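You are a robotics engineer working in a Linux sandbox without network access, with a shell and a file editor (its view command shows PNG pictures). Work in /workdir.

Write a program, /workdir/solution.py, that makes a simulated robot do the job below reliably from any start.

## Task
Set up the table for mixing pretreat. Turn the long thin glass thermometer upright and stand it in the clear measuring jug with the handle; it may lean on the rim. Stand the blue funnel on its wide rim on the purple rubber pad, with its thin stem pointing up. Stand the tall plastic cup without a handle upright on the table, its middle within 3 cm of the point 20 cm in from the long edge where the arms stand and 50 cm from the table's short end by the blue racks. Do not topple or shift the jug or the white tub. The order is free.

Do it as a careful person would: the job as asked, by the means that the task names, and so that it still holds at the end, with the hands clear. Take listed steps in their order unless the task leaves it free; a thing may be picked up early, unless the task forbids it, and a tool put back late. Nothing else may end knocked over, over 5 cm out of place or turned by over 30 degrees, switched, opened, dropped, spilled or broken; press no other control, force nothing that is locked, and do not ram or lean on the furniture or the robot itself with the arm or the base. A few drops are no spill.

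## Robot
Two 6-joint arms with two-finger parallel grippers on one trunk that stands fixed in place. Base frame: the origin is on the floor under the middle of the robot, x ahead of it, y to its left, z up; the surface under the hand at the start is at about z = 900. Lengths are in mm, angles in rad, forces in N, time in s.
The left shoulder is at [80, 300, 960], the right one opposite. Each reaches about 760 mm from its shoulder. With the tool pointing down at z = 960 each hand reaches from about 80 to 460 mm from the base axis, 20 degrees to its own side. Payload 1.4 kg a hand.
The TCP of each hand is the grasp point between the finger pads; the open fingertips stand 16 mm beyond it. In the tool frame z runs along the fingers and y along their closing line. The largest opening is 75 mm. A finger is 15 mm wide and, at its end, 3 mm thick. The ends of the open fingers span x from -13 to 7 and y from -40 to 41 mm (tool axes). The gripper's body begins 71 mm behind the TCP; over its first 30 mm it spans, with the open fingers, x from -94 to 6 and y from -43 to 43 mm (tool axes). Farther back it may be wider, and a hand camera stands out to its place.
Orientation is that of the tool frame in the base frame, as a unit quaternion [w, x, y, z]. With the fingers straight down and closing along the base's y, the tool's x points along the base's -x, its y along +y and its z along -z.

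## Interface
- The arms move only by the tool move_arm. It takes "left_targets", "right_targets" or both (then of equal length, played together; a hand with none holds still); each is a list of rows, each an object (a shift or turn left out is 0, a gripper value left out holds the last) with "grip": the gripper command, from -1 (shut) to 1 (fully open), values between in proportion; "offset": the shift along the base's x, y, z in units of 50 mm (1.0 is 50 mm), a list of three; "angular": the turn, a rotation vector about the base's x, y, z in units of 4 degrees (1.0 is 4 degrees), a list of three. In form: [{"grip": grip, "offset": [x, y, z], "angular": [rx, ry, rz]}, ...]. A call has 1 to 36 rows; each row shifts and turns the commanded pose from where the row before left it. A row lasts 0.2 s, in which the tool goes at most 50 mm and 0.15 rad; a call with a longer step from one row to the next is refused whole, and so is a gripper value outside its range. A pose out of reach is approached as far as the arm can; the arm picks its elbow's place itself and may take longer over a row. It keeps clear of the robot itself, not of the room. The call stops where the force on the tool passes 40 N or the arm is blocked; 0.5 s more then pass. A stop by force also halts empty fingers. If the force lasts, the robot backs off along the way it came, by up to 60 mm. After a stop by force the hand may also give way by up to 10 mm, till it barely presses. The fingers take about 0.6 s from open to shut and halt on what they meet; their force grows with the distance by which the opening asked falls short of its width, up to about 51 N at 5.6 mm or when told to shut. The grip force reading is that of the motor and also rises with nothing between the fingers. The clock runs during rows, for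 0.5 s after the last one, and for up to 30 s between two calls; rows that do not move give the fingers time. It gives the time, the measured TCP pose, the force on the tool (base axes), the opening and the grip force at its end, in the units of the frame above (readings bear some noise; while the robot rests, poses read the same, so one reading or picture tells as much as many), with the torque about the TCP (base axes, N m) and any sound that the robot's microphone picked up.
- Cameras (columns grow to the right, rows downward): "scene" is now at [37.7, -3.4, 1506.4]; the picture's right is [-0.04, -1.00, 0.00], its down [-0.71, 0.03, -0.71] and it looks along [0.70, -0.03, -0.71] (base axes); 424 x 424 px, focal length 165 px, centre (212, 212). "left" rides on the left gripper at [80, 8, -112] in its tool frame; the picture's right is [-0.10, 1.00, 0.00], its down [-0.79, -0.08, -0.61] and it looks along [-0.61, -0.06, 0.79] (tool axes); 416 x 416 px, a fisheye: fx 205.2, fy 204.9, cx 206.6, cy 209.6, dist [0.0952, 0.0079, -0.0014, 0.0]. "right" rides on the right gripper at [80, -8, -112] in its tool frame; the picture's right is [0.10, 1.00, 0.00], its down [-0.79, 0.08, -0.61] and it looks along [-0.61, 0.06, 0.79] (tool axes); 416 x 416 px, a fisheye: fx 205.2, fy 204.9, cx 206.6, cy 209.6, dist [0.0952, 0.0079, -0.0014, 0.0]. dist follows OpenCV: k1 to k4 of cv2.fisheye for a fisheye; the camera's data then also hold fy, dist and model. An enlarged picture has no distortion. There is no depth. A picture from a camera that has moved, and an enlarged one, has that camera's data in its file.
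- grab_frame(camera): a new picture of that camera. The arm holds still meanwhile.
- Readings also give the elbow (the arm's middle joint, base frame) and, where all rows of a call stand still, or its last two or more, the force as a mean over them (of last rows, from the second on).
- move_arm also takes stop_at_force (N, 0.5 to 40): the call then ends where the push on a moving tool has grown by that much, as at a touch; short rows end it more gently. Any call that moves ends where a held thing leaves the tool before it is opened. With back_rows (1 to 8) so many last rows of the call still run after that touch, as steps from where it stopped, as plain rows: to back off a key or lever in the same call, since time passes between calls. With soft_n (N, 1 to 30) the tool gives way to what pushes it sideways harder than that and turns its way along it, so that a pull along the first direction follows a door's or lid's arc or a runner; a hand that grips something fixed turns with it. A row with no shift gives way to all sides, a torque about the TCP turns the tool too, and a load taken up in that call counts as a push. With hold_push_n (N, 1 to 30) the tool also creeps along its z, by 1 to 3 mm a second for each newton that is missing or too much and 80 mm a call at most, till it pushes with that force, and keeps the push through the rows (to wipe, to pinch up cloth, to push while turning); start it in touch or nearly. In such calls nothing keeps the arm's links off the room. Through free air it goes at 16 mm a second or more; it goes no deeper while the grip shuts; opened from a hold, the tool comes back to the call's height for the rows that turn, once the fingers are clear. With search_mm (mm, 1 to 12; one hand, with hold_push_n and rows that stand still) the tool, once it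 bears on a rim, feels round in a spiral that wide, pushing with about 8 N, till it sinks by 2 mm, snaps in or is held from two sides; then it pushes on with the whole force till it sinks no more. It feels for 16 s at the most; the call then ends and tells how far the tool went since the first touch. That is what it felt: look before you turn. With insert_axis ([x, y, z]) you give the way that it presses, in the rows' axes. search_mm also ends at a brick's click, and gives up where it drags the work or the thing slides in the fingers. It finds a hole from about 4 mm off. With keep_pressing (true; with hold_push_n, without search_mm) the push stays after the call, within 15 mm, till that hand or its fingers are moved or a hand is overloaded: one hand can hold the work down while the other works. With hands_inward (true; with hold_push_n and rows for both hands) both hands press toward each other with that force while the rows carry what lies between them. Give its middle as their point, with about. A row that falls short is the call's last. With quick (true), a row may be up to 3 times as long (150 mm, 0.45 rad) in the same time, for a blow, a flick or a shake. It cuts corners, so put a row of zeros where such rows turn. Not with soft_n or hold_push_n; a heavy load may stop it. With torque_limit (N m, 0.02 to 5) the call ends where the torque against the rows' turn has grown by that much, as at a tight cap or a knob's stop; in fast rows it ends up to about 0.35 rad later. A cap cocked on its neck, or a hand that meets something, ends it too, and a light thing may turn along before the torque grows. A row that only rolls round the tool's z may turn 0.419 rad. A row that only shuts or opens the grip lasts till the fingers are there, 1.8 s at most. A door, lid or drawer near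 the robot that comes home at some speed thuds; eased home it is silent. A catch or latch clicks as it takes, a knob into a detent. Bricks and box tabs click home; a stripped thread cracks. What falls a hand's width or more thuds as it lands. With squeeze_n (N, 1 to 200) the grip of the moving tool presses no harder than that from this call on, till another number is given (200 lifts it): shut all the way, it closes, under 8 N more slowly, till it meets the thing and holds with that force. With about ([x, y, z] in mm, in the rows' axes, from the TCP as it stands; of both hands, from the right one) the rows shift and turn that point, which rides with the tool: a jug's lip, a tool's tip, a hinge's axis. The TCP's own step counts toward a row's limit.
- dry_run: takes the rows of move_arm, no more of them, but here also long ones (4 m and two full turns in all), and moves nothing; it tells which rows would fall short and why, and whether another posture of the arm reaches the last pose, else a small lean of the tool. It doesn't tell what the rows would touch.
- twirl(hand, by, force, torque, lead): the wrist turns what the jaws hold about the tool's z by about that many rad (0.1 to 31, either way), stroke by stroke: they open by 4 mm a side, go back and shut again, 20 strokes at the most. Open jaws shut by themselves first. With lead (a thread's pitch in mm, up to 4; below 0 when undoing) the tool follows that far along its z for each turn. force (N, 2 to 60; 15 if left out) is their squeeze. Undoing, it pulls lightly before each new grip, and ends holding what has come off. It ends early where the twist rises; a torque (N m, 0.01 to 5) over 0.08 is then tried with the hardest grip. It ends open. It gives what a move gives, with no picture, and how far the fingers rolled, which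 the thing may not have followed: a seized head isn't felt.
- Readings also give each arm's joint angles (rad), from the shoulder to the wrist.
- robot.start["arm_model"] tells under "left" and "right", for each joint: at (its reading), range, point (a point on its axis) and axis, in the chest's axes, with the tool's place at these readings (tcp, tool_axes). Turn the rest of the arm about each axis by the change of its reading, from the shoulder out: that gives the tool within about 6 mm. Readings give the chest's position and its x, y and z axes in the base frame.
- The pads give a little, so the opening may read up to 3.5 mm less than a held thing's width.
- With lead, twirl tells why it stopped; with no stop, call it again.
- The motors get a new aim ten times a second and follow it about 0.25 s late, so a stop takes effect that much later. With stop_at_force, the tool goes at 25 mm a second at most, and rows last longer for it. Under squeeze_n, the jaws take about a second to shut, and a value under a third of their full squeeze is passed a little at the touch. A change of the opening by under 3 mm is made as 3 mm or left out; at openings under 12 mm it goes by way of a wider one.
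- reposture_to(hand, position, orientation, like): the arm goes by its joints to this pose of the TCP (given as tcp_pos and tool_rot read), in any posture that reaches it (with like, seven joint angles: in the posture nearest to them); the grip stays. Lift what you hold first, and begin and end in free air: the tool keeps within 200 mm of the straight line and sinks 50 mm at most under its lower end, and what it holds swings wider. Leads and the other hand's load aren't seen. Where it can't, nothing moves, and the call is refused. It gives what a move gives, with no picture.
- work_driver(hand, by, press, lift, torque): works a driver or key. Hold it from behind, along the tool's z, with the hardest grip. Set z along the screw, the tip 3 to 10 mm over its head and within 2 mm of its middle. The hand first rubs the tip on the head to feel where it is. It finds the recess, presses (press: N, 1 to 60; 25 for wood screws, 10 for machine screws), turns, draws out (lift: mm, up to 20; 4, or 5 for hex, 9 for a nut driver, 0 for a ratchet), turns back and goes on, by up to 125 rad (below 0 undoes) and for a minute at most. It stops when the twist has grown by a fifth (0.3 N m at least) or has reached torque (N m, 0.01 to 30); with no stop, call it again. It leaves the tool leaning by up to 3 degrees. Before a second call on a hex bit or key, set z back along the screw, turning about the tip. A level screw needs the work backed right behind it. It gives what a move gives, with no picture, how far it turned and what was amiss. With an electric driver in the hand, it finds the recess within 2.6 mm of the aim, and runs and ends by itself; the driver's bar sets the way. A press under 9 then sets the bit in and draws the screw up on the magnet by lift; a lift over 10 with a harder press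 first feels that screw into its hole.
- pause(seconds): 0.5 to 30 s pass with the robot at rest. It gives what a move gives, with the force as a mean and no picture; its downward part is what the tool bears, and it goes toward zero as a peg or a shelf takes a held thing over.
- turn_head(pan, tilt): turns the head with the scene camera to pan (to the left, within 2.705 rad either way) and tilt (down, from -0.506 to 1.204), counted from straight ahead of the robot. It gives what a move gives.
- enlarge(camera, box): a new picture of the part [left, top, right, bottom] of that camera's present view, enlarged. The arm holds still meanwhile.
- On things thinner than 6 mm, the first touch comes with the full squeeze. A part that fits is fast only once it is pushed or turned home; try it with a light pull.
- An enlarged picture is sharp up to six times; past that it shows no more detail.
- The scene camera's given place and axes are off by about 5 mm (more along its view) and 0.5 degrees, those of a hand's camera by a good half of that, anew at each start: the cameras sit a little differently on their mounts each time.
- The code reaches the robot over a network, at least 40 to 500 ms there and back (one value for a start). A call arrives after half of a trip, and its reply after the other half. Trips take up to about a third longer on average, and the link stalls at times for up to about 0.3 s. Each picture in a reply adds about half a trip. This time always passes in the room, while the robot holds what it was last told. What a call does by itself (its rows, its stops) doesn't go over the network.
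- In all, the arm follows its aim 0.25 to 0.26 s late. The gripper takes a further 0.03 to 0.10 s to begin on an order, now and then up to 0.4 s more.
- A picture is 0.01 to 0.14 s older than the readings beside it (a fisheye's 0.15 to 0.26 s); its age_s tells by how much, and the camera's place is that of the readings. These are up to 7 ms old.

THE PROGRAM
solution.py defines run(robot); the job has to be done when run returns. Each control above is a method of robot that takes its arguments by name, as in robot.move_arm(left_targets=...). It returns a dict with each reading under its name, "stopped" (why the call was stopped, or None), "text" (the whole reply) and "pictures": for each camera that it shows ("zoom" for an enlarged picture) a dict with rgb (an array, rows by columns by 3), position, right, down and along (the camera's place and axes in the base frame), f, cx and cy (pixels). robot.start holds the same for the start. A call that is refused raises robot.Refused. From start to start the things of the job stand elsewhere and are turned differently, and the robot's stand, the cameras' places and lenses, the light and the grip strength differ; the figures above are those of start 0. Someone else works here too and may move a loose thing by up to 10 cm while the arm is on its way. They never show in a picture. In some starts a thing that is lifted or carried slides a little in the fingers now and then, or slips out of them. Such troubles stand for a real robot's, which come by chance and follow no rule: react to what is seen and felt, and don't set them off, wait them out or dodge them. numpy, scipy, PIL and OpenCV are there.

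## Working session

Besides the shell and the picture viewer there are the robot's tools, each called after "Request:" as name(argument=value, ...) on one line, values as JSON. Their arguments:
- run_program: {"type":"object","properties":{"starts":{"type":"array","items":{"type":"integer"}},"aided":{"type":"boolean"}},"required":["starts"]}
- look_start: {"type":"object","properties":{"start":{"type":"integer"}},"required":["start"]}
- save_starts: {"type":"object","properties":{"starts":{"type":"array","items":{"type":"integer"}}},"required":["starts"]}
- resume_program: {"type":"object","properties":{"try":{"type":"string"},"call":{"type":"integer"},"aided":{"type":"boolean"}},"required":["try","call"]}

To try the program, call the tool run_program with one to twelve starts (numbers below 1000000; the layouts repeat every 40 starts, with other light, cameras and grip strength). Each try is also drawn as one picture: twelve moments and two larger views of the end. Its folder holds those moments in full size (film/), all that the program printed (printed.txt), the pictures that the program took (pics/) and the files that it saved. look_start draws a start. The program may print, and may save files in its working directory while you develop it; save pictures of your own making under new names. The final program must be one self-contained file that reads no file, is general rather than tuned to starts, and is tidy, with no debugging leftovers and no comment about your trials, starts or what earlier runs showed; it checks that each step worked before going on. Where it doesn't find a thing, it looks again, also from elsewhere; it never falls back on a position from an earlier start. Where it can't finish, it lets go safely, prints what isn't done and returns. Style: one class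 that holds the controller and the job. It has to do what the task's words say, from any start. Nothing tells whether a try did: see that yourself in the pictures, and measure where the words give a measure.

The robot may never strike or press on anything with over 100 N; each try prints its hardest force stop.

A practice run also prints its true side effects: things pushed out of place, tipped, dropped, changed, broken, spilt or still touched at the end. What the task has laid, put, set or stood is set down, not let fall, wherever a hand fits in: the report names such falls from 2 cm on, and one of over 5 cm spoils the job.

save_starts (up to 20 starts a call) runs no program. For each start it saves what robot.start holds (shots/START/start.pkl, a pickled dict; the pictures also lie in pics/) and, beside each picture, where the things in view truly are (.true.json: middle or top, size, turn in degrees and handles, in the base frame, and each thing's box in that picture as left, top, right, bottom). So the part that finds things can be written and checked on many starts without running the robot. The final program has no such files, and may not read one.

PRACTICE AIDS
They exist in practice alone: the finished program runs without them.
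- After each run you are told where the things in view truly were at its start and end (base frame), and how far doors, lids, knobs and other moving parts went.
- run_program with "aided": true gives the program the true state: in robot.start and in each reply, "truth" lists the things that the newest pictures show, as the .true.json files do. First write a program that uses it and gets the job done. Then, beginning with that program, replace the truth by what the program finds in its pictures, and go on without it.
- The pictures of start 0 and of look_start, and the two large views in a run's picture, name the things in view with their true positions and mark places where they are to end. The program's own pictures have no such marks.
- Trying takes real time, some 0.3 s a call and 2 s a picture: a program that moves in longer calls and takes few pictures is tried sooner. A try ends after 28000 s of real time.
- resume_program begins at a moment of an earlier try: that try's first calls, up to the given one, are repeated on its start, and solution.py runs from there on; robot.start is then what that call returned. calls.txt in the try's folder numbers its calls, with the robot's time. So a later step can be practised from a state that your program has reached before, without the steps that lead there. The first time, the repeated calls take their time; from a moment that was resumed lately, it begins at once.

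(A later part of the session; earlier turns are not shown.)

```bash
cd /workdir && cat src/a_head.py src/c_find.py
```

```text
"""Sets the table for mixing pretreat: thermometer into the jug, funnel onto the pad, cup onto its spot.

Lengths are in mm and angles in radians unless a name or comment says degrees.
"""
import itertools

import cv2
import numpy as np
from scipy.optimize import least_squares, minimize
from scipy.spatial.transform import Rotation

UP = np.array([0.0, 0.0, 1.0])
TABLE_Z = 900.0
TABLE_DEPTH = 766.0
WORK_LENGTH = 1000.0            # of free table, from the short end to the sleeve press
PRESS_TOP = 1045.0
SPOT_IN, SPOT_ALONG = 200.0, 500.0

# Turned things as (radius, height) from the foot up.
PROFILE = {
    'cup': [(35.0, 0.0), (47.0, 136.0), (48.7, 138.5)],
    'funnel': [(57.5, 0.0), (57.5, 4.0), (8.0, 70.0), (5.6, 125.0)],
    'jug': [(50.0, 0.0), (60.0, 145.0)],
    'tub': [(31.0, 0.0), (43.0, 98.0), (47.0, 98.1), (47.0, 108.0)],
}
# The room that they take up, with handle or tab, as cylinders (radius, top).
ENVELOPE = {'cup': [(50, 141)], 'tub': [(49, 110)], 'jug': [(112, 147)],
            'funnel': [(78, 8), (50, 30), (30, 60), (12, 126)]}
JUG_PARTS = [(0, 62), (-42, 32), (87, 26)]      # body, spout and handle as (distance toward the handle, radius)
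# How well an outline has to show to the scene camera, and to a hand's camera.
MIN_MERIT = {'cup': 0.6, 'jug': 0.58, 'tub': 0.45, 'rod': 0.35}
SIGHT_MERIT = {'cup': 0.38, 'funnel': 0.45, 'rod': 0.45}
GLARE = 263.5                   # a view's brightness from which on the picture is washed out
PAD_SIZE = (150.0, 85.0, 12.0)
CUP_TAPER = np.radians(5.6)     # by which the axis of a cup on its side rises toward the mouth
ROD_LENGTH, ROD_RADIUS, SHAFT_RADIUS = 300.0, 5.0, 4.2
BULB_AT, COLLAR_AT = 8.5, 281.5     # from the thermometer's lower end

SIDE = {'left': 1.0, 'right': -1.0}
JOINT_LOW = np.array([-2.0, -1.51, 0.42, -1.51, -1.51, -2.035])
JOINT_HIGH = np.array([2.0, 2.035, 2.95, 1.51, 1.51, 2.035])
JOINT_RESERVE = np.array([0.1, 0.1, 0.25, 0.16, 0.16, 0.2])  # that a plan should leave to the limits
JOINT_SWAY = np.array([3.0, 3.0, 2.0, 1.0, 1.0, 0.5])        # how much each joint counts in a path's length
JOINT_FRICTION = np.array([0.001, 0.013, 0.010, 0.009, 0.0015, 0.001])
# The independent ways in which the true joint angles stray from their readings, one standard deviation each.
PLAY_MODES = np.radians([[0.5, 0, 0, 0, 0, 0], [0, 2.5, -3.3, 2.8, 0, 0], [0, 0.45, 0.2, 0, 0, 0],
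                         [0, 0, 0, 1.1, 0, 0], [0.35, 0, 0, 0, 1.8, 0], [0, 0, 0, 0, 0, 3.5]])
FLEX = np.array([0, -0.5, 1, -0.5, 0, 0])                    # hardly moves the tool of a stretched arm
WRIST_TO_TCP = np.array([44.0, 0.0, 166.3])
HOME = np.array([1.22, -0.30, 1.20, 1.00, 0.0, 0.0])         # hand high and out to the side
FOLDED = [(-0.45, 1.55, 1.45), (-0.55, 1.35, 1.45)]          # shoulder, elbow and wrist on the way there
LOOKOUT = (0.0, 1.25, 1.4)                                   # and with the hand's camera over the table
MAX_OPENING = 75.0

# The hand as balls (x, y, z, radius) in the tool frame; a finger's y counts from its inner face.
FINGER_BALLS = np.array([(0, 1, 9, 7), (-4, 3, -8, 11), (-12, 6, -27, 18), (-14, 10, -52, 20),
                         (-55, 8, -55, 24)], float)
HAND_BALLS = np.array([(-44, 0, -95, 50), (-44, 0, -135, 40), (-44, 0, -166, 42), (-88, 0, -166, 36),
                       (45, 0, -120, 20), (80, 0, -112, 18)], float)
ARM_RADIUS = 40.0

OPENING = {'cup': 28.0, 'funnel': 50.0, 'rod': 36.0}
SQUEEZE = {'cup': 25.0, 'funnel': 20.0, 'rod': 22.0}
MAY_MOVE = 100.0                # how far someone else may shift a thing
CARRY_LIFT = {'cup': 30.0, 'funnel': 45.0, 'rod': 30.0}     # a funnel that slides down the fingers has to clear the pad
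CARRY_PACE = {'cup': 0.25, 'funnel': 0.6, 'rod': 0.6}       # a tall cup that slips at speed tips over as it lands
ROD_LEAN, ROD_OFF_MIDDLE = np.radians(5.5), 35.0
JUG_FLOOR = 4.0
OVER_JUG = 185.0                # of the thermometer's lower end, from the jug's floor
# A thing that stands too far from the arms' axes for a sure grip is first drawn nearer: with the shut fingers
# as far as these reach, and beyond that with the thermometer as a rake.
FAR = {'cup': 700.0, 'funnel': 752.0}
FINGER_REACH = 772.0
CALM_ELBOW = 0.53               # with a straighter elbow the arm may begin to swing
SWEPT_AT = {'cup': (41.0, 66.0), 'funnel': (7.5, 90.0)}     # radius and height, low enough for it not to tip
STOPOVER_COST = 6.0
MAX_TRANSFERS, MAX_SWEEPS = 12, 16                          # of one thing

THINGS = ('pad', 'rod', 'funnel', 'cup', 'jug', 'tub')
TASKS = {'cup': 'the cup does not stand on its spot', 'funnel': 'the funnel does not stand on the pad',
         'rod': 'the thermometer does not stand in the jug'}


class PretreatTable:
    """Looks at the table, plans one transfer, makes it, and looks again till all three things stand right."""

    class Trouble(Exception):
        """A step didn't work out."""

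    def __init__(self, robot):
        self.robot = robot
        self.mishaps = self.Trouble, robot.Refused, ValueError      # the last from a fit that breaks down
        self.reading = robot.start
        self.aim = {hand: self.read_pose(hand) for hand in SIDE}    # the commanded poses
        self.play = {hand: np.zeros(6) for hand in SIDE}            # true joint angles less their readings
        self.head_error = np.zeros(6)
        self.head_tilt = self.lens = self.corner = self.inward = None
        self.handle = None                                          # the ways that the jug's handle may point
        self.scene, self.last_seen = {}, {}                         # the things' places, now and at earlier looks
        self.laid = {name: [] for name in TASKS}                    # the places that each thing was brought to
        self.missed = {name: [] for name in TASKS}                  # and where a hand's camera didn't make it out
        self.sweep_limit = dict.fromkeys(FAR, FINGER_REACH)         # how far off the fingers still get beside a thing
        self.grips, self.grip_costs = {}, {}
        for name, grips in (('cup', self.cup_grips()), ('funnel', self.funnel_grips()), ('rod', self.rod_grips())):
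            self.grips[name], self.grip_costs[name] = (np.array(column) for column in zip(*grips))
        self.mistrust = {(name, hand): np.zeros(len(grips)) for name, grips in self.grips.items() for hand in SIDE}

    # ------------------------------------------------------------------ finding things

    def on_table(self, x, y):
        """The point x in from the near edge and y along from the short end."""
        return self.corner + np.multiply.outer(x, self.inward) + np.multiply.outer(y, np.cross(self.inward, UP))

    def edge_gap(self, points):
        """How far inside the free part of the table the points lie."""
        x, y = (points - self.corner) @ self.inward, (points - self.corner) @ np.cross(self.inward, UP)
        return np.minimum(np.minimum(x, TABLE_DEPTH - x), np.minimum(y, WORK_LENGTH - y))

    def table_edges(self, corner, inward):
        along = np.cross(inward, UP)
        far = corner + TABLE_DEPTH * inward
        return [self.segment(corner, corner + WORK_LENGTH * along, 12), self.segment(corner, far, 12),
                self.segment(far, far + WORK_LENGTH * along, 12)]

    def find_table(self, view):
        """Finds the table's corner by the racks, and how far the scene camera sits from where it is said to."""
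        light = np.log(view['rgb'].mean(-1))

        def rise(points, way):
            inside, outside = (self.sample(light, self.project(view, points + k * np.array(way))) for k in (1, -1))
            return np.clip(inside - outside, -0.1, 0.25).mean(1)

        xs, ys = np.arange(180.0, 620.0, 3.0), np.arange(50.0, 900.0, 3.0)
        lines = np.stack(np.broadcast_arrays(xs[:, None], np.linspace(-350, 200, 60), TABLE_Z), -1)
        far = rise(lines + [TABLE_DEPTH, 0, 0], (-18, 0, 0))
        near = xs[(rise(lines, (7, 0, 0)) + cv2.dilate(far, np.ones((15, 1)))[:, 0]).argmax()]
        lines = np.stack(np.broadcast_arrays(near + np.linspace(30, 720, 60), ys[:, None], TABLE_Z), -1)
        end = ys[(rise(lines, (0, -8, 0)) + rise(lines, (0, -30, 0))).argmax()]

        def model(x, _):
            edges = self.table_edges(np.array([x[6], x[7], TABLE_Z]), self.heading(x[8]))
            return [(self.displaced(view, x), *edge) for edge in edges]

        x, merits = self.fit_edges(model, [0] * 6 + [near, end, 0], [3, 3, 3, 0.4, 0.4, 0.4, 30, 30, 0.005],
                                   (8, 6, 4, 3, 2, 1.5, 1))
        if min(merits) < 0.35:
            return False
        self.head_error, self.corner, self.inward = x[:6], np.array([x[6], x[7], TABLE_Z]), self.heading(x[8])
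        return True

    def tint(self, view):
        """The logarithm of the view's colours against that of the bare table."""
        spots = self.on_table(*np.meshgrid(np.arange(10, TABLE_DEPTH, 15), np.arange(10, WORK_LENGTH, 15)))
        pixels = self.project(view, spots)
        tones = self.sample(view['rgb'], pixels)[self.in_sight(view, pixels)]
        if len(tones) < 20:
            tones = view['rgb'].reshape(-1, 3)
        return np.log(view['rgb'] / np.median(tones[tones.sum(1) >= np.median(tones.sum(1))], axis=0))

    def excess(self, view, colour):
        """By how much each pixel is of that colour; below zero where it isn't."""
        red, green, blue = np.moveaxis(self.tint(view), -1, 0)
        redness = np.minimum(red - green, red - blue) - 0.5 * np.abs(green - blue)
        return {'red': redness - 0.25,
                'pale red': redness - 0.09,
                'yellow': np.minimum(red - blue, green - blue) - 0.27,
                'blue': np.minimum(blue - red - 0.35, blue - green - 0.2),
                'white': np.minimum(red, green) + 0.45,
                'purple': np.minimum(np.minimum(red, blue) - green - 0.08, -0.6 - green)}[colour]

    def patches(self, view, colour):
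        """Patches of a colour as (strength, pixels), the strongest first."""
        excess = self.excess(view, colour)
        count, labels, stats, _ = cv2.connectedComponentsWithStats(((excess > 0) & ~view['hidden']).astype(np.uint8))
        strengths = np.bincount(labels.ravel(), np.maximum(excess, 0).ravel(), count)
        order = [k for k in np.argsort(-strengths) if k > 0 and stats[k, cv2.CC_STAT_AREA] >= 3]
        return [(strengths[k], np.argwhere(labels == k)[:, ::-1] + 0.5) for k in order[:60]]

    def rank_places(self, view, name, feet):
        """How well the outline of an upright cup, jug or tub shows with its foot at each of these places."""
        (r0, _), (r1, height), (rim, top) = PROFILE[name][0], PROFILE[name][1], PROFILE[name][-1]
        offset = view['eye'] - feet
        bearing = np.arctan2(offset[:, 1], offset[:, 0])[:, None]
        radius_at_eye = r0 + (r1 - r0) / height * offset[:, 2:]
        half = np.arccos(np.clip(radius_at_eye / np.hypot(offset[:, :1], offset[:, 1:2]), -1, 1))
        around = np.linspace(0, 2 * np.pi, 16, endpoint=False)
        up = np.linspace(0.08, 0.88, 7)[:, None]
        base = bearing + half * np.linspace(-1, 1, 9)
        wall = [(out * (r0 + (r1 - r0) * up) + height * up * UP, out * (r1 - r0) + height * UP + 0 * up)
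                for out in (self.heading(bearing + half), self.heading(bearing - half))]
        rings = [(r0 * self.heading(base), self.heading(base + np.pi / 2)),
                 (rim * self.heading(bearing + around) + top * UP, self.heading(bearing + around + np.pi / 2))]
        points, tangents = (np.concatenate(column, axis=1) for column in zip(*wall, *rings))
        return self.support(view, feet[:, None] + points, tangents, 0.9, 0.38 * (name == 'jug'))

    def fit_upright(self, view, name, foot):
        """The foot of an upright thing that stands about there, and how well its outline shows."""
        def model(x, held):
            points, tangents = self.outline(name, np.append(held, foot[2]), view['eye'], 4)
            return [(view, points + np.append(x - held, 0), tangents)]

        scale = view['focal'][0] / np.linalg.norm(foot - view['eye'])
        x, (merit,) = self.fit_edges(model, foot[:2], [15, 15], [max(1.2, scale * w) for w in (8, 5, 3, 2, 1.5, 1.5)])
        return np.append(x, foot[2]), merit

    def masked(self, view, *bodies):
        """The view with the pictures of these convex sets of points marked as hidden."""
        hidden = view['hidden'].astype(np.uint8)
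        for points in bodies:
            hull = cv2.convexHull(np.clip(self.project(view, points), -3000, 3000).astype(np.int32))
            cv2.fillConvexPoly(hidden, hull, 1)
            cv2.polylines(hidden, [hull], True, 1, 7)
        return dict(view, hidden=hidden > 0)

    def without(self, view, feet):
        """The view with upright things, given by name and foot, marked as hidden."""
        for name, foot in feet.items():
            rings = [foot + r * self.heading(np.linspace(0, 2 * np.pi, 24)) + z * UP for r, z in PROFILE[name]]
            view = self.masked(view, *(np.vstack(pair) for pair in zip(rings, rings[1:])))
        return view

    def find_vessel(self, view, name, taken, near=None):
        """The foot of the upright cup, jug or tub; it doesn't share a place with any of the feet in taken."""
        xs, ys = np.meshgrid(np.arange(25, TABLE_DEPTH - 20, 5), np.arange(25, WORK_LENGTH, 6))
        feet = self.on_table(xs.ravel(), ys.ravel())
        if near is not None:
            feet = feet[np.linalg.norm(feet - near, axis=1) < 130]
        for foot in taken:
            feet = feet[np.linalg.norm(feet - foot, axis=1) > 70]
        merits, leads = self.rank_places(view, name, feet), []
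        for _ in range(3):
            best = feet[merits.argmax()]
            leads.append(self.fit_upright(view, name, best)[0])
            merits[np.linalg.norm(feet - best, axis=1) < 30] = -1
        merits = self.rank_places(view, name, np.array(leads))
        return leads[merits.argmax()] if merits.max() > MIN_MERIT[name] else None

    def find_fallen_cup(self, view):
        """The foot of the cup and the way to its mouth, where it lies on its side as a grey patch on the table."""
        shade = self.tint(view).mean(-1)
        grey = cv2.GaussianBlur(1.0 * ((shade < -0.07) & (shade > -0.9) & ~view['hidden']), (0, 0), view['focal'][0] / 45)
        spots = self.grid(10, 4, FINGER_REACH) + PROFILE['cup'][0][0] * UP
        middles, best = spots[self.sample(grey, self.project(view, spots[:, None]))[:, 0] > 0.7], (-1, None)
        self.count = len(middles)
        for way in self.heading(np.radians(np.arange(0.0, 360.0, 3.0))) if len(middles) else ():
            axes, feet = self.frames_at('cup', (UP, way))[0, :3, :3], middles - 70 * way
            merits = self.rank_places(dict(view, eye=view['eye'] @ axes, axes=view['axes'] @ axes), 'cup', feet @ axes)
            if merits.max() > best[0]:
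                best = merits.max(), (feet[merits.argmax()], way)
        return best

    def find_handle(self, view, jug):
        """The ways that the jug's handle may point, by the dark strip that it makes."""
        ways = self.heading(np.radians(np.arange(0.0, 360.0, 2.0)))
        strips = jug + np.linspace(95, 98, 14)[:, None] * ways[:, None] + np.outer(np.linspace(38, 120, 14), UP)
        across = self.unit(np.cross(strips - view['eye'], UP))
        side_on = (across * ways[:, None]).sum(-1, keepdims=True) ** 2
        half = np.sqrt(7 ** 2 * side_on + 12 ** 2 * (1 - side_on))
        light = np.log(view['rgb'].mean(-1))
        outside, inside = (np.array([self.sample(light, self.project(view, strips + side * (half + step) * across))
                                     for side in (1, -1)]) for step in (1.4, -1.4))
        merits = np.clip(outside - inside, -0.03, 0.05).mean(-1).min(0)
        return ways[2::5][merits.reshape(-1, 5).max(1) > merits.max() - 0.012]

    def find_funnel(self, view, pad):
        """The foot of the funnel where it stands on its rim, on the table or on the pad."""
        for _, pixels in self.patches(view, 'blue'):
            middle = self.cast(view, pixels.mean(0), TABLE_Z + 25)
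            area = len(pixels) * (np.linalg.norm(middle - view['eye']) / view['focal'][0]) ** 2
            if self.edge_gap(middle) > 0 and 3000 < area < 16000:
                on_pad = pad is not None and self.pad_gap(pad, middle) < 40
                guess = np.append(middle[:2], TABLE_Z + on_pad * PAD_SIZE[2])
                guesses = [guess, *(guess + 12 * self.heading(np.arange(6) * np.pi / 3))]
                foot, merit = max((self.fit_upright(view, 'funnel', at) for at in guesses), key=lambda fit: fit[1])
                if merit > 0.55:
                    return foot
        return None

    def pad_gap(self, pad, point):
        """How far the point lies outside the pad, seen from above; below zero inside it."""
        offset = point - pad[0]
        return np.maximum(abs(offset @ pad[1]) - PAD_SIZE[0] / 2, abs(offset @ np.cross(pad[1], UP)) - PAD_SIZE[1] / 2)

    def find_pad(self, view):
        """The middle of the pad's top and the way of its length: where it covers most purple and least bare table."""
        step = 2.5
        xs, ys = np.meshgrid(np.arange(0, TABLE_DEPTH, step), np.arange(0, WORK_LENGTH, step))
        spots = self.on_table(xs, ys) + PAD_SIZE[2] * UP
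        pixels = self.project(view, spots - 4 * UP)
        purple, white = ((self.sample(self.excess(view, colour), pixels) > 0) & self.in_sight(view, pixels)
                         for colour in ('purple', 'white'))
        votes = cv2.morphologyEx(purple.astype(np.float32), cv2.MORPH_OPEN, np.ones((2, 2))) - white
        around = spots[:73, :73] - spots[36, 36]
        best = 1200 / step ** 2, None
        for way in self.heading(np.radians(np.arange(0.0, 180.0, 4.0))):
            shape = (self.pad_gap((0, way), around) < 2).astype(np.float32)
            cover = cv2.filter2D(votes, -1, shape, borderType=cv2.BORDER_CONSTANT)
            if cover.max() > best[0]:
                best = cover.max(), (spots[cover > 0.98 * cover.max()].mean(0), way)
        return best[1]

    def find_lying_rod(self, view):
        """The lower end of the thermometer and its direction, where it lies on the table."""
        marks, lit = [], dict(view, hidden=view['hidden'] | (self.tint(view)[..., 0] < -1.2))
        for colour in ('red', 'yellow'):
            spots = [(strength, self.cast(view, pixels.mean(0), TABLE_Z + ROD_RADIUS), len(pixels))
                     for strength, pixels in self.patches(lit, colour)]
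            marks.append([(strength, p) for strength, p, count in spots if self.edge_gap(p) > -140
                          and count * (np.linalg.norm(p - view['eye']) / view['focal'][0]) ** 2 < 700])
        pairs = [(a * b, bulb, collar) for a, bulb in marks[0] for b, collar in marks[1]
                 if abs(np.linalg.norm(collar - bulb) - COLLAR_AT + BULB_AT) < 20
                 and self.edge_gap((bulb + collar) / 2) > 0]
        if not pairs:
            return None
        _, bulb, collar = max(pairs, key=lambda pair: pair[0])
        way = self.unit(collar - bulb)
        return (bulb + collar) / 2 - way * (BULB_AT + COLLAR_AT) / 2, way

    def find_standing_rod(self, view, jug):
        """The lower end of the thermometer and its direction, where its shaft runs from its collar into the jug."""
        floor = jug + [(x, y, 10) for x in range(-48, 49, 2) for y in range(-48, 49, 2) if np.hypot(x, y) < 49]
        best = MIN_MERIT['rod'], None
        for (_, pixels), side in itertools.product(self.patches(view, 'yellow')[:3], (-1, 1)):
            ray = self.ray(view, pixels.mean(0))
            nearest = (floor - view['eye']) @ ray
            spare = (COLLAR_AT - 5) ** 2 - np.sum((floor - view['eye']) ** 2, 1) + nearest ** 2
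            ways = self.unit(view['eye'] + np.outer(nearest + side * np.sqrt(np.maximum(spare, 0)), ray) - floor)
            fits = (spare > 0) & (ways[:, 2] > 0.75) & (np.hypot(*(floor + ways * 135 / ways[:, 2:] - jug).T[:2]) < 68)
            if fits.any():
                ends, ways = floor[fits, None], ways[fits, None]
                across = SHAFT_RADIUS * self.unit(np.cross(ways, view['eye'] - ends))
                axis = ends + np.arange(5, COLLAR_AT - 20, 5)[:, None] * ways
                points = np.hstack([axis + across, axis - across])
                merits = self.support(view, points, ways + 0 * points, 0.9)
                if merits.max() > best[0]:
                    best = merits.max(), (ends[merits.argmax(), 0], ways[merits.argmax(), 0])
        return best[1]

    def fit_marks(self, view, marks, spread, doubt, bulb='red'):
        """Adjusts parameters till bulb and collar, which marks(x) gives, are where the picture shows them.

        Looks up to about doubt mm from where they are expected. Returns the parameters, the independent ways in which
        they may still be off (one standard deviation in each row), and the colours that were seen.
        """
        x, seen = np.zeros(len(spread)), {}
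        for k, colour in enumerate((bulb, 'yellow')):
            expected = marks(x)[k]
            scale = view['focal'][0] / np.linalg.norm(expected - view['eye'])
            spots = [(min(strength / scale ** 2, 10), pixels.mean(0)) for strength, pixels in self.patches(view, colour)
                     if len(pixels) < (300, 700)[k] * scale ** 2]
            weights = [strength * np.exp(-2 * np.sum((at - self.project(view, expected)) ** 2) / (scale * doubt) ** 2)
                       for strength, at in spots]
            if spots and max(weights) > 1:
                seen[colour] = k, spots[np.argmax(weights)][1], scale

        def misfit(x):
            pixels = self.project(view, marks(x * spread))
            return np.concatenate([x] + [(pixels[k] - at) / (1.5 * scale) for k, at, scale in seen.values()])

        fit = least_squares(misfit, x)
        return fit.x * spread, np.linalg.cholesky(np.linalg.inv(fit.jac.T @ fit.jac)).T * spread, list(seen)
```

```bash
cd /workdir && cat src/g_look.py; cat dev/t67.py
```

```text
    # ------------------------------------------------------------------ looking

    def enlarged(self, middle, size):
        """A square of the scene camera's picture, enlarged."""
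        width = self.lens['hidden'].shape[0]
        size = int(np.clip(size, 72, width))
        left, top = (int(np.clip(m - size / 2, 0, width - size)) for m in middle)
        reply = self.robot.enlarge(camera='scene', box=[left, top, left + size, top + size])
        return self.as_view(reply['pictures']['zoom'])

    def close_up(self, points):
        """The scene camera's view of these points."""
        pixels = self.project(self.displaced(self.lens, self.head_error), points)
        view = self.enlarged((pixels.min(0) + pixels.max(0)) / 2, np.ptp(pixels, axis=0).max() + 16)
        return self.displaced(view, self.head_error)

    def view_round(self, foot, radius, height):
        """The scene camera's view of an upright cylinder."""
        ring = foot + radius * self.heading(np.arange(8) * np.pi / 4)
        return self.close_up(np.vstack([ring, ring + height * UP]))

    def overview(self, rows):
        """The scene camera's view of the whole work area, put together from that many rows of enlargements.

        With more than one row, it also takes in what overhangs the near edge.
        """
        focal, centre = self.lens['focal'][0], self.lens['centre']
        size, span = 0.87 * focal / rows ** 0.8, min(2.4 * focal, 2 * centre[0])
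        columns = sorted(np.linspace(-1, 1, int(span / size + 1.15)) * (span - size) / 2, key=abs)
        return self.stitch([self.enlarged(centre + [u, v], size)
                            for v in (size - 0.87 * focal) / 2 + 0.94 * size * np.arange(rows) for u in columns])

    def hand_view(self, hand):
        """The hand camera's view, placed by the readings, with the gripper marked as hidden."""
        view = self.as_view(self.robot.grab_frame(camera=hand)['pictures'][hand])
        half = self.width(hand) / 2
        tip = [(7, 0, 16), (-6, 0, 16), (7, 3, 16), (7, 0, -8), (7, 6, -8), (-20, 0, -8), (-20, 6, -8)]
        root = tip[3:] + [(7, 2, -70), (7, 25, -45), (7, 25, -75), (-94, 2, -62), (-94, 25, -62)]
        parts = [(np.array(part) + [0, half, 0]) * [1, side, 1] for part in (tip, root) for side in (1, -1)]
        body = np.array([(x, y, z) for x, z in ((8, -58), (-20, -160), (40, -160)) for y in np.linspace(-62, 62, 5)])
        return self.masked(view, *(self.apply(self.read_pose(hand), part) for part in (*parts, body)))

    def strayed(self, hand, modes):
        """The play of the joints, changed by so much in each of its modes."""
        return self.play[hand] + modes @ PLAY_MODES

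    def as_read(self, hand, modes):
        """What takes true points to where the readings would put them, if the play is changed that way."""
        q = self.read_joints(hand)
        return self.tool_pose(hand, q) @ np.linalg.inv(self.tool_pose(hand, q + self.strayed(hand, modes)))

    def moved(self, pose, points, tangents):
        return self.apply(pose, points), tangents @ np.swapaxes(pose[..., :3, :3], -1, -2)

    def best_fit(self, view, outlines, guesses, model, spread, prior, width=4.0):
        """Fits a model from the few guesses whose outlines the picture supports best, seeking edges that far."""
        def oddness(x):
            return 0.004 * np.sum(((x - prior) / spread) ** 2, -1)

        merits, fits = self.support(view, *outlines, 0.9 + width / 4.5) - oddness(guesses), []
        for _ in range(int(width) - 1):
            start = guesses[merits.argmax()]
            merits[np.abs((guesses - start) / spread).max(1) < 0.6] = -1
            fits.append(self.fit_edges(model, start, spread, [*np.arange(width, 1.5, -1), 1.5, 1.2, 1.2], prior))
        return max(fits, key=lambda fit: fit[1][0] + 0.1 * sum(fit[1][1:]) - oddness(fit[0]))

    @staticmethod
    def strewn(prior, spread, count):
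        """Parameter sets that are strewn round the prior."""
        return prior + spread * np.random.default_rng(0).normal(size=(count, len(prior)))

    def sight_turned(self, hand, name, doubt):
        """From the hand camera's view of the cup or funnel: the play of the joints and its place, or None.

        Where the hand missed it before and the scene camera still shows it, a fainter outline will do.
        """
        view, place = self.hand_view(hand), self.scene[name]
        frame, foot = self.frames_at(name, place)[0], self.origin(place)
        edges = [(points[::2], tangents[::2]) for points, tangents in self.table_edges(self.corner, self.inward)[1:]]

        def placed(x):
            return self.as_read(hand, x[..., :6]) @ self.shift(x[..., 6:] @ np.eye(2, 3)) @ frame

        def parts(x, held):
            thing = self.moved(placed(x), *self.outline_in(name, placed(held), view))
            return [thing] + [self.moved(self.as_read(hand, x[..., :6]), *edge) for edge in edges]

        prior, spread = np.zeros(8), np.append([doubt] * 6, [5 * doubt + 1.5] * 2)
        guesses = self.strewn(prior, spread, int(5000 * doubt))
        outlines = [np.concatenate(column, 1) for column in zip(*parts(guesses, prior))]
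        x, merits = self.best_fit(view, outlines, guesses, lambda x, held: [(view, *part) for part in parts(x, held)],
                                  spread, prior, 3 + 5 * doubt)
        faint = any(np.linalg.norm(foot - missed) < 15 for missed in self.missed[name])
        if merits[0] > SIGHT_MERIT[name] * (0.8 if faint else 1.0):
            foot = foot + np.append(x[6:], 0)
            return self.strayed(hand, x[:6]), (foot, place[1]) if self.lies(name, place) else foot
        self.missed[name].append(foot)
        return None

    def sight_rod(self, hand, doubt):
        """From the hand camera's view of the thermometer: the play of the joints and its place, or None."""
        view, (end, way) = self.hand_view(hand), self.scene['rod']
        axis, tangents = (np.vstack([part, part]) for part in self.segment(end + 25 * way, end + 270 * way, 5))
        across = np.outer(np.repeat([1, -1], len(axis) // 2), self.unit(np.cross(way, view['eye'] - end)))

        def placed(x):
            return self.as_read(hand, x[..., :6]) @ self.shift(x[..., 6:8] @ np.eye(2, 3))

        def marks(x):
            return self.apply(placed(x), end + np.outer([BULB_AT, COLLAR_AT], way))

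        def shaft(u):
            x = by_marks + u @ leeway
            return self.moved(placed(x), axis + (SHAFT_RADIUS + x[..., 8, None, None]) * across, tangents)

        by_marks, leeway, seen = self.fit_marks(view, marks, np.append([doubt] * 6, [4, 4, 0.7]), 30)
        prior, spread = np.zeros(9), np.ones(9)
        guesses = self.strewn(prior, spread, 4000)
        u, (merit,) = self.best_fit(view, shaft(guesses), guesses, lambda u, _: [(view, *shaft(u))], spread, prior)
        shaft_shows = merit > SIGHT_MERIT['rod']
        x = by_marks + u @ leeway * shaft_shows
        return (self.strayed(hand, x[:6]), (end + np.append(x[6:8], 0), way)) if seen or shaft_shows else None

    def sight_held(self, hand, name, grip):
        """The grip in which the hand camera sees the cup or funnel, or None if it doesn't see it in the hand."""
        view, tool = self.hand_view(hand), self.read_pose(hand)

        def frame(x):
            swing = self.shift(x[..., :3]) @ self.turn(1, x[..., 3]) @ self.turn(0, x[..., 4])
            return tool @ np.linalg.inv(grip) @ self.shift(grip[:3, 3]) @ swing @ self.shift(-grip[:3, 3])

        def outline(x):
            return self.outline_in(name, frame(x), view)

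        def model(x, held):
            return [(view, *self.moved(frame(x), *outline(held)))]

        fits = []
        for swing in (0.03, 0.3):
            guesses = np.array(list(itertools.product((-8, -4, 0, 4, 8), (-3, 0, 3), np.arange(-24, 7, 3),
                                                      swing * np.linspace(-2.5, 2.5, 11), (-0.06, 0, 0.06))), float)
            fits.append(self.best_fit(view, self.moved(frame(guesses), *outline(np.zeros(5))), guesses, model,
                                      np.array([5, 3, 8, swing, 0.05]), np.zeros(5)))
            if fits[0][1][0] > 0.7:
                break
        x, merits = fits[-1] if fits[-1][1][0] > fits[0][1][0] + 0.15 else fits[0]
        seen = np.linalg.inv(frame(x)) @ tool
        tip = self.apply(seen, np.array([[6.5, 0, 16.0]]))[0]
        return seen if merits[0] > SIGHT_MERIT[name] and tip[2] < PROFILE[name][-1][1] + 4 else None

    def without_arm(self, view, hand):
        """The scene camera's view with a hand and its forearm marked as hidden."""
        corners = np.array(list(itertools.product((-0.85, 0.85), repeat=3)))
        elbow, forearm, _, tool = self.links(hand, self.true_joints(hand))
        centres = self.apply(tool, HAND_BALLS[:, :3])
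        balls = [centre + radius * corners for centre, radius in zip(centres, HAND_BALLS[:, 3])]
        return self.masked(view, np.vstack([link[:3, 3] + ARM_RADIUS * corners for link in (elbow, forearm)]), *balls)

    def sight_again(self, name, hand):
        """Makes sure with the scene camera where the jug, the cup or the funnel stands; how far from where it was.

        Where glare swallows the thing, the last survey holds.
        """
        before = self.scene[name]
        view = self.without_arm(self.view_round(before, 150, 145), hand)
        foot, merit = self.fit_upright(view, name, before)
        if name == 'funnel' and merit < 0.5:
            foot = self.find_funnel(view, self.scene.get('pad'))
        elif name != 'funnel' and self.rank_places(view, name, foot[None])[0] < 0.45:
            foot = self.find_vessel(view, name, [], before)
        if foot is not None:
            self.scene[name] = foot
        elif np.median(view['rgb']) < GLARE:
            raise self.Trouble(f'the {name} is not where it was')
        return np.linalg.norm(self.scene[name] - before)

    def sight_held_rod(self, hand, grip, in_jug):
        """The grip in which the scene camera sees the held thermometer, and the colours of its marks that show."""
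        tool = self.true_pose(hand)

        def frame(x):
            swing = self.shift(x[:3]) @ self.turn(1, x[3]) @ self.turn(2, x[4])
            return tool @ np.linalg.inv(grip) @ self.shift([grip[0, 3], 0, 0]) @ swing @ self.shift([-grip[0, 3], 0, 0])

        def marks(x):
            return self.apply(frame(x), np.outer([BULB_AT, COLLAR_AT], [1, 0, 0]))

        margins = 45 * np.vstack([np.eye(3), -np.eye(3)])
        view = self.close_up(np.vstack([marks(np.zeros(5)) + margin for margin in margins]))
        if in_jug:
            x, _, seen = self.fit_marks(view, marks, np.array([1.5, 7, 7, 0.02, 0.02]), 22, 'pale red')
        else:
            x, _, seen = self.fit_marks(view, marks, np.array([7, 5, 5, 0.1, 0.1]), 55)
        return np.linalg.inv(frame(x)) @ tool, seen

    def sight_swing(self, hand, grip):
        """How far the scene camera sees the held thermometer swung in the fingers; 0 if its bulb doesn't show."""
        best = 1.0, 0.0
        for swings in np.radians([np.arange(8.0, 64.0), np.arange(60.0, 116.0)]):
            frames = self.true_pose(hand) @ np.linalg.inv(self.swung(grip, swings))
            bulbs = (frames @ self.shift([BULB_AT, 0, 0]))[:, :3, 3]
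            view = self.close_up(np.vstack([bulbs + 20 * UP, bulbs - 20 * UP]))
            scales = view['focal'][0] / np.linalg.norm(bulbs - view['eye'], axis=1)
            for strength, pixels in self.patches(view, 'pale red'):
                misses = np.linalg.norm(self.project(view, bulbs) - pixels.mean(0), axis=1) / scales
                likeness = np.minimum(strength / scales ** 2, 20) * (len(pixels) < 300 * scales ** 2)
                best = max(best, *zip(likeness * np.exp(-2 * (misses / 45) ** 2), swings))
        return best[1]

    def aim_head(self, pan):
        self.reading = self.robot.turn_head(pan=float(pan), tilt=self.head_tilt)
        self.lens = self.as_view(self.robot.grab_frame(camera='scene')['pictures']['scene'])

    def face_table(self):
        """Aims the head at the table and finds its edges."""
        for tilt, rows in ((0.81, 1), (0.81, 2), (0.73, 2), (0.89, 2)):
            self.head_tilt = tilt
            self.aim_head(0)
            if self.find_table(self.overview(rows)):
                return
        raise self.Trouble('the table does not show')

    def view_from(self, hand, bearing):
        """The hand camera's view from high over the near edge, or None if there is no room for the hand there.

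        The table's edges in that view tell the play of the joints.
        """
        lookout = np.array([bearing, *LOOKOUT, 0, 0])
        path = self.empty_path(hand, lookout)
        if path is None or self.clearance(hand, lookout, self.obstacles(self.scene), self.width(hand)) < 15:
            return None
        self.follow(hand, path, 0.9)
        view, edges = self.hand_view(hand), self.table_edges(self.corner, self.inward)

        def parts(x):
            return [self.moved(self.as_read(hand, x), *edge) for edge in edges]

        prior, spread = np.zeros(6), np.ones(6)
        guesses = self.strewn(prior, spread, 6000)
        outlines = [np.concatenate(column, 1) for column in zip(*parts(guesses))]
        x, merits = self.best_fit(view, outlines, guesses, lambda x, _: [(view, *part) for part in parts(x)],
                                  spread, prior, 6)
        if min(merits[0], merits[2]) > 0.4:
            self.play[hand] = self.strayed(hand, x)
        (eye,), axes = self.moved(np.linalg.inv(self.as_read(hand, prior)), view['eye'][None], view['axes'])
        return dict(view, eye=eye, axes=axes)

    def gauge(self, hand):
        """The play of an arm's joints."""
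        self.view_from(hand, -0.15 * SIDE[hand])
        self.go_home(hand)
        return self.play[hand]

    def take_stock(self, view):
        """Adds to the scene what it lacks and the view shows."""
        for name in THINGS:
            feet = {other: at for other, at in self.scene.items() if other in PROFILE and not self.lies(other, at)}
            if name in self.scene:
                continue
            if name == 'pad':
                place = self.find_pad(view)
            elif name == 'rod':
                place = self.find_lying_rod(view)
            elif name == 'funnel':
                place = self.find_funnel(view, self.scene.get('pad'))
            else:
                place = self.find_vessel(self.without(view, feet), name, feet.values())
            if place is not None:
                self.scene[name] = place

    def look_in_jug(self, view=None):
        """Adds the thermometer to a scene that lacks it, if it stands in the jug."""
        if 'jug' in self.scene and 'rod' not in self.scene:
            view = view or self.view_round(self.scene['jug'], 120, ROD_LENGTH)
            place = self.find_standing_rod(view, self.scene['jug'])
            if place is not None:
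                self.scene['rod'] = self.scene['jug'], place[1]

    def look_over(self, rows):
        """Adds to the scene what the scene camera shows; pad, jug and tub may stay hidden once they were seen."""
        if len(self.scene) < len(THINGS):
            self.take_stock(self.displaced(self.overview(rows), self.head_error))
            for name in self.last_seen.keys() - TASKS.keys():
                self.scene.setdefault(name, self.last_seen[name])
            self.look_in_jug()
            if 'jug' in self.scene and 'rod' not in self.scene:
                self.aim_head(0.6 * np.arctan2(self.scene['jug'][1], self.scene['jug'][0]))
                self.look_in_jug()
                self.aim_head(0)

    def survey(self):
        """Looks at the whole table; for what doesn't show, more closely, then with the hands' cameras, then again."""
        self.last_seen.update(self.scene)
        self.scene = {}
        self.look_over(1)
        self.look_over(2)
        for hand in SIDE:
            if len(self.scene) < len(THINGS):
                for bearing in (0.1, -0.4, -0.9):
                    if view := self.view_from(hand, SIDE[hand] * bearing):
                        self.take_stock(view)
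                        self.look_in_jug(view)
                self.go_home(hand)
        self.look_over(2)

    def is_done(self, name):
        place = self.scene.get(name)
        if place is None or self.lies(name, place):
            return False
        if name == 'cup':
            return np.linalg.norm(place - self.on_table(SPOT_IN, SPOT_ALONG)) < 21
        if name == 'funnel':
            return 'pad' in self.scene and self.pad_gap(self.scene['pad'], place) < -24
        return self.stands(name, place)

from t65 import *
import pickle
from multiprocessing import Pool
def samples(run):
    O=overviews(run); S=pickle.load(open(run+'/surveys.pkl','rb')); J=PretreatTable.__new__(PretreatTable); J.find_table(load(J,O[0])); J.handle=None; J.last_seen={}
    calls=[l.split() for l in open(run+'/calls.txt')]; zooms=[int(c[0]) for c in calls if c[3]=='enlarge']; files=sorted(glob.glob(run+'/pics/*_zoom.json'),key=lambda f:int(f.split('/')[-1].split('_')[0])); at=dict(zip(zooms,files))
    for n,truth,scene in sorted(S,key=lambda s:s[0]):
        fs=[at[k] for k in (n+1,n+2,n+3)]; yield J,J.displaced(load(J,fs),J.head_error),truth,scene,n
def mask(J,v,scene):
    v=J.without(v,{n:scene[n] for n in ('funnel','jug','tub') if n in scene})
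    if 'pad' in scene:
        p,w=scene['pad']; c=np.cross(w,UP); v=J.masked(v,np.array([p+a*75*w+b*42.5*c-z*UP for a in(1,-1) for b in (1,-1) for z in (0,12)]))
    return v
def one(run):
    o=[]
    for J,v,t,scene,n in samples(run):
        J.scene={k:p for k,p in scene.items() if k!='cup'}; w=mask(J,v,scene); lying=t['tilt']>45
        keep=MIN_MERIT['cup']; MIN_MERIT['cup']=-1; f={k:scene[k] for k in ('funnel',) if k in scene}; u=J.without(v,f); up=J.find_vessel(u,'cup',f.values()); MIN_MERIT['cup']=keep; mu=J.rank_places(u,'cup',up[None])[0]
        if not lying: w=J.without(w,{'cup':up})
        m,pl=J.find_fallen_cup(w); pl=pl or (0*UP,UP); err=np.linalg.norm((pl[0]+70*pl[1]-t['centre'])[:2])
        if lying: o.append('%s #%d LYING up %.2f fallen %.2f err %.0f n%d yaw %.0f'%(run[5:],n,mu,m,err,J.count,np.degrees(np.arctan2(pl[1][1],pl[1][0]))))
        else: o.append('neg %.2f %.0f %.0f'%(m,*(pl[0]+70*pl[1])[:2]))
    return o
if __name__=='__main__':
    with Pool(2) as p: R=sum(p.map(one,sorted(sum((glob.glob('runs/%s_*'%a) for a in sys.argv[1:]),[])),1),[])
    print('\n'.join(r for r in R if 'LYING' in r)); N=sorted((r for r in R if 'neg' in r),reverse=True); print(len(N),N[:8])
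```

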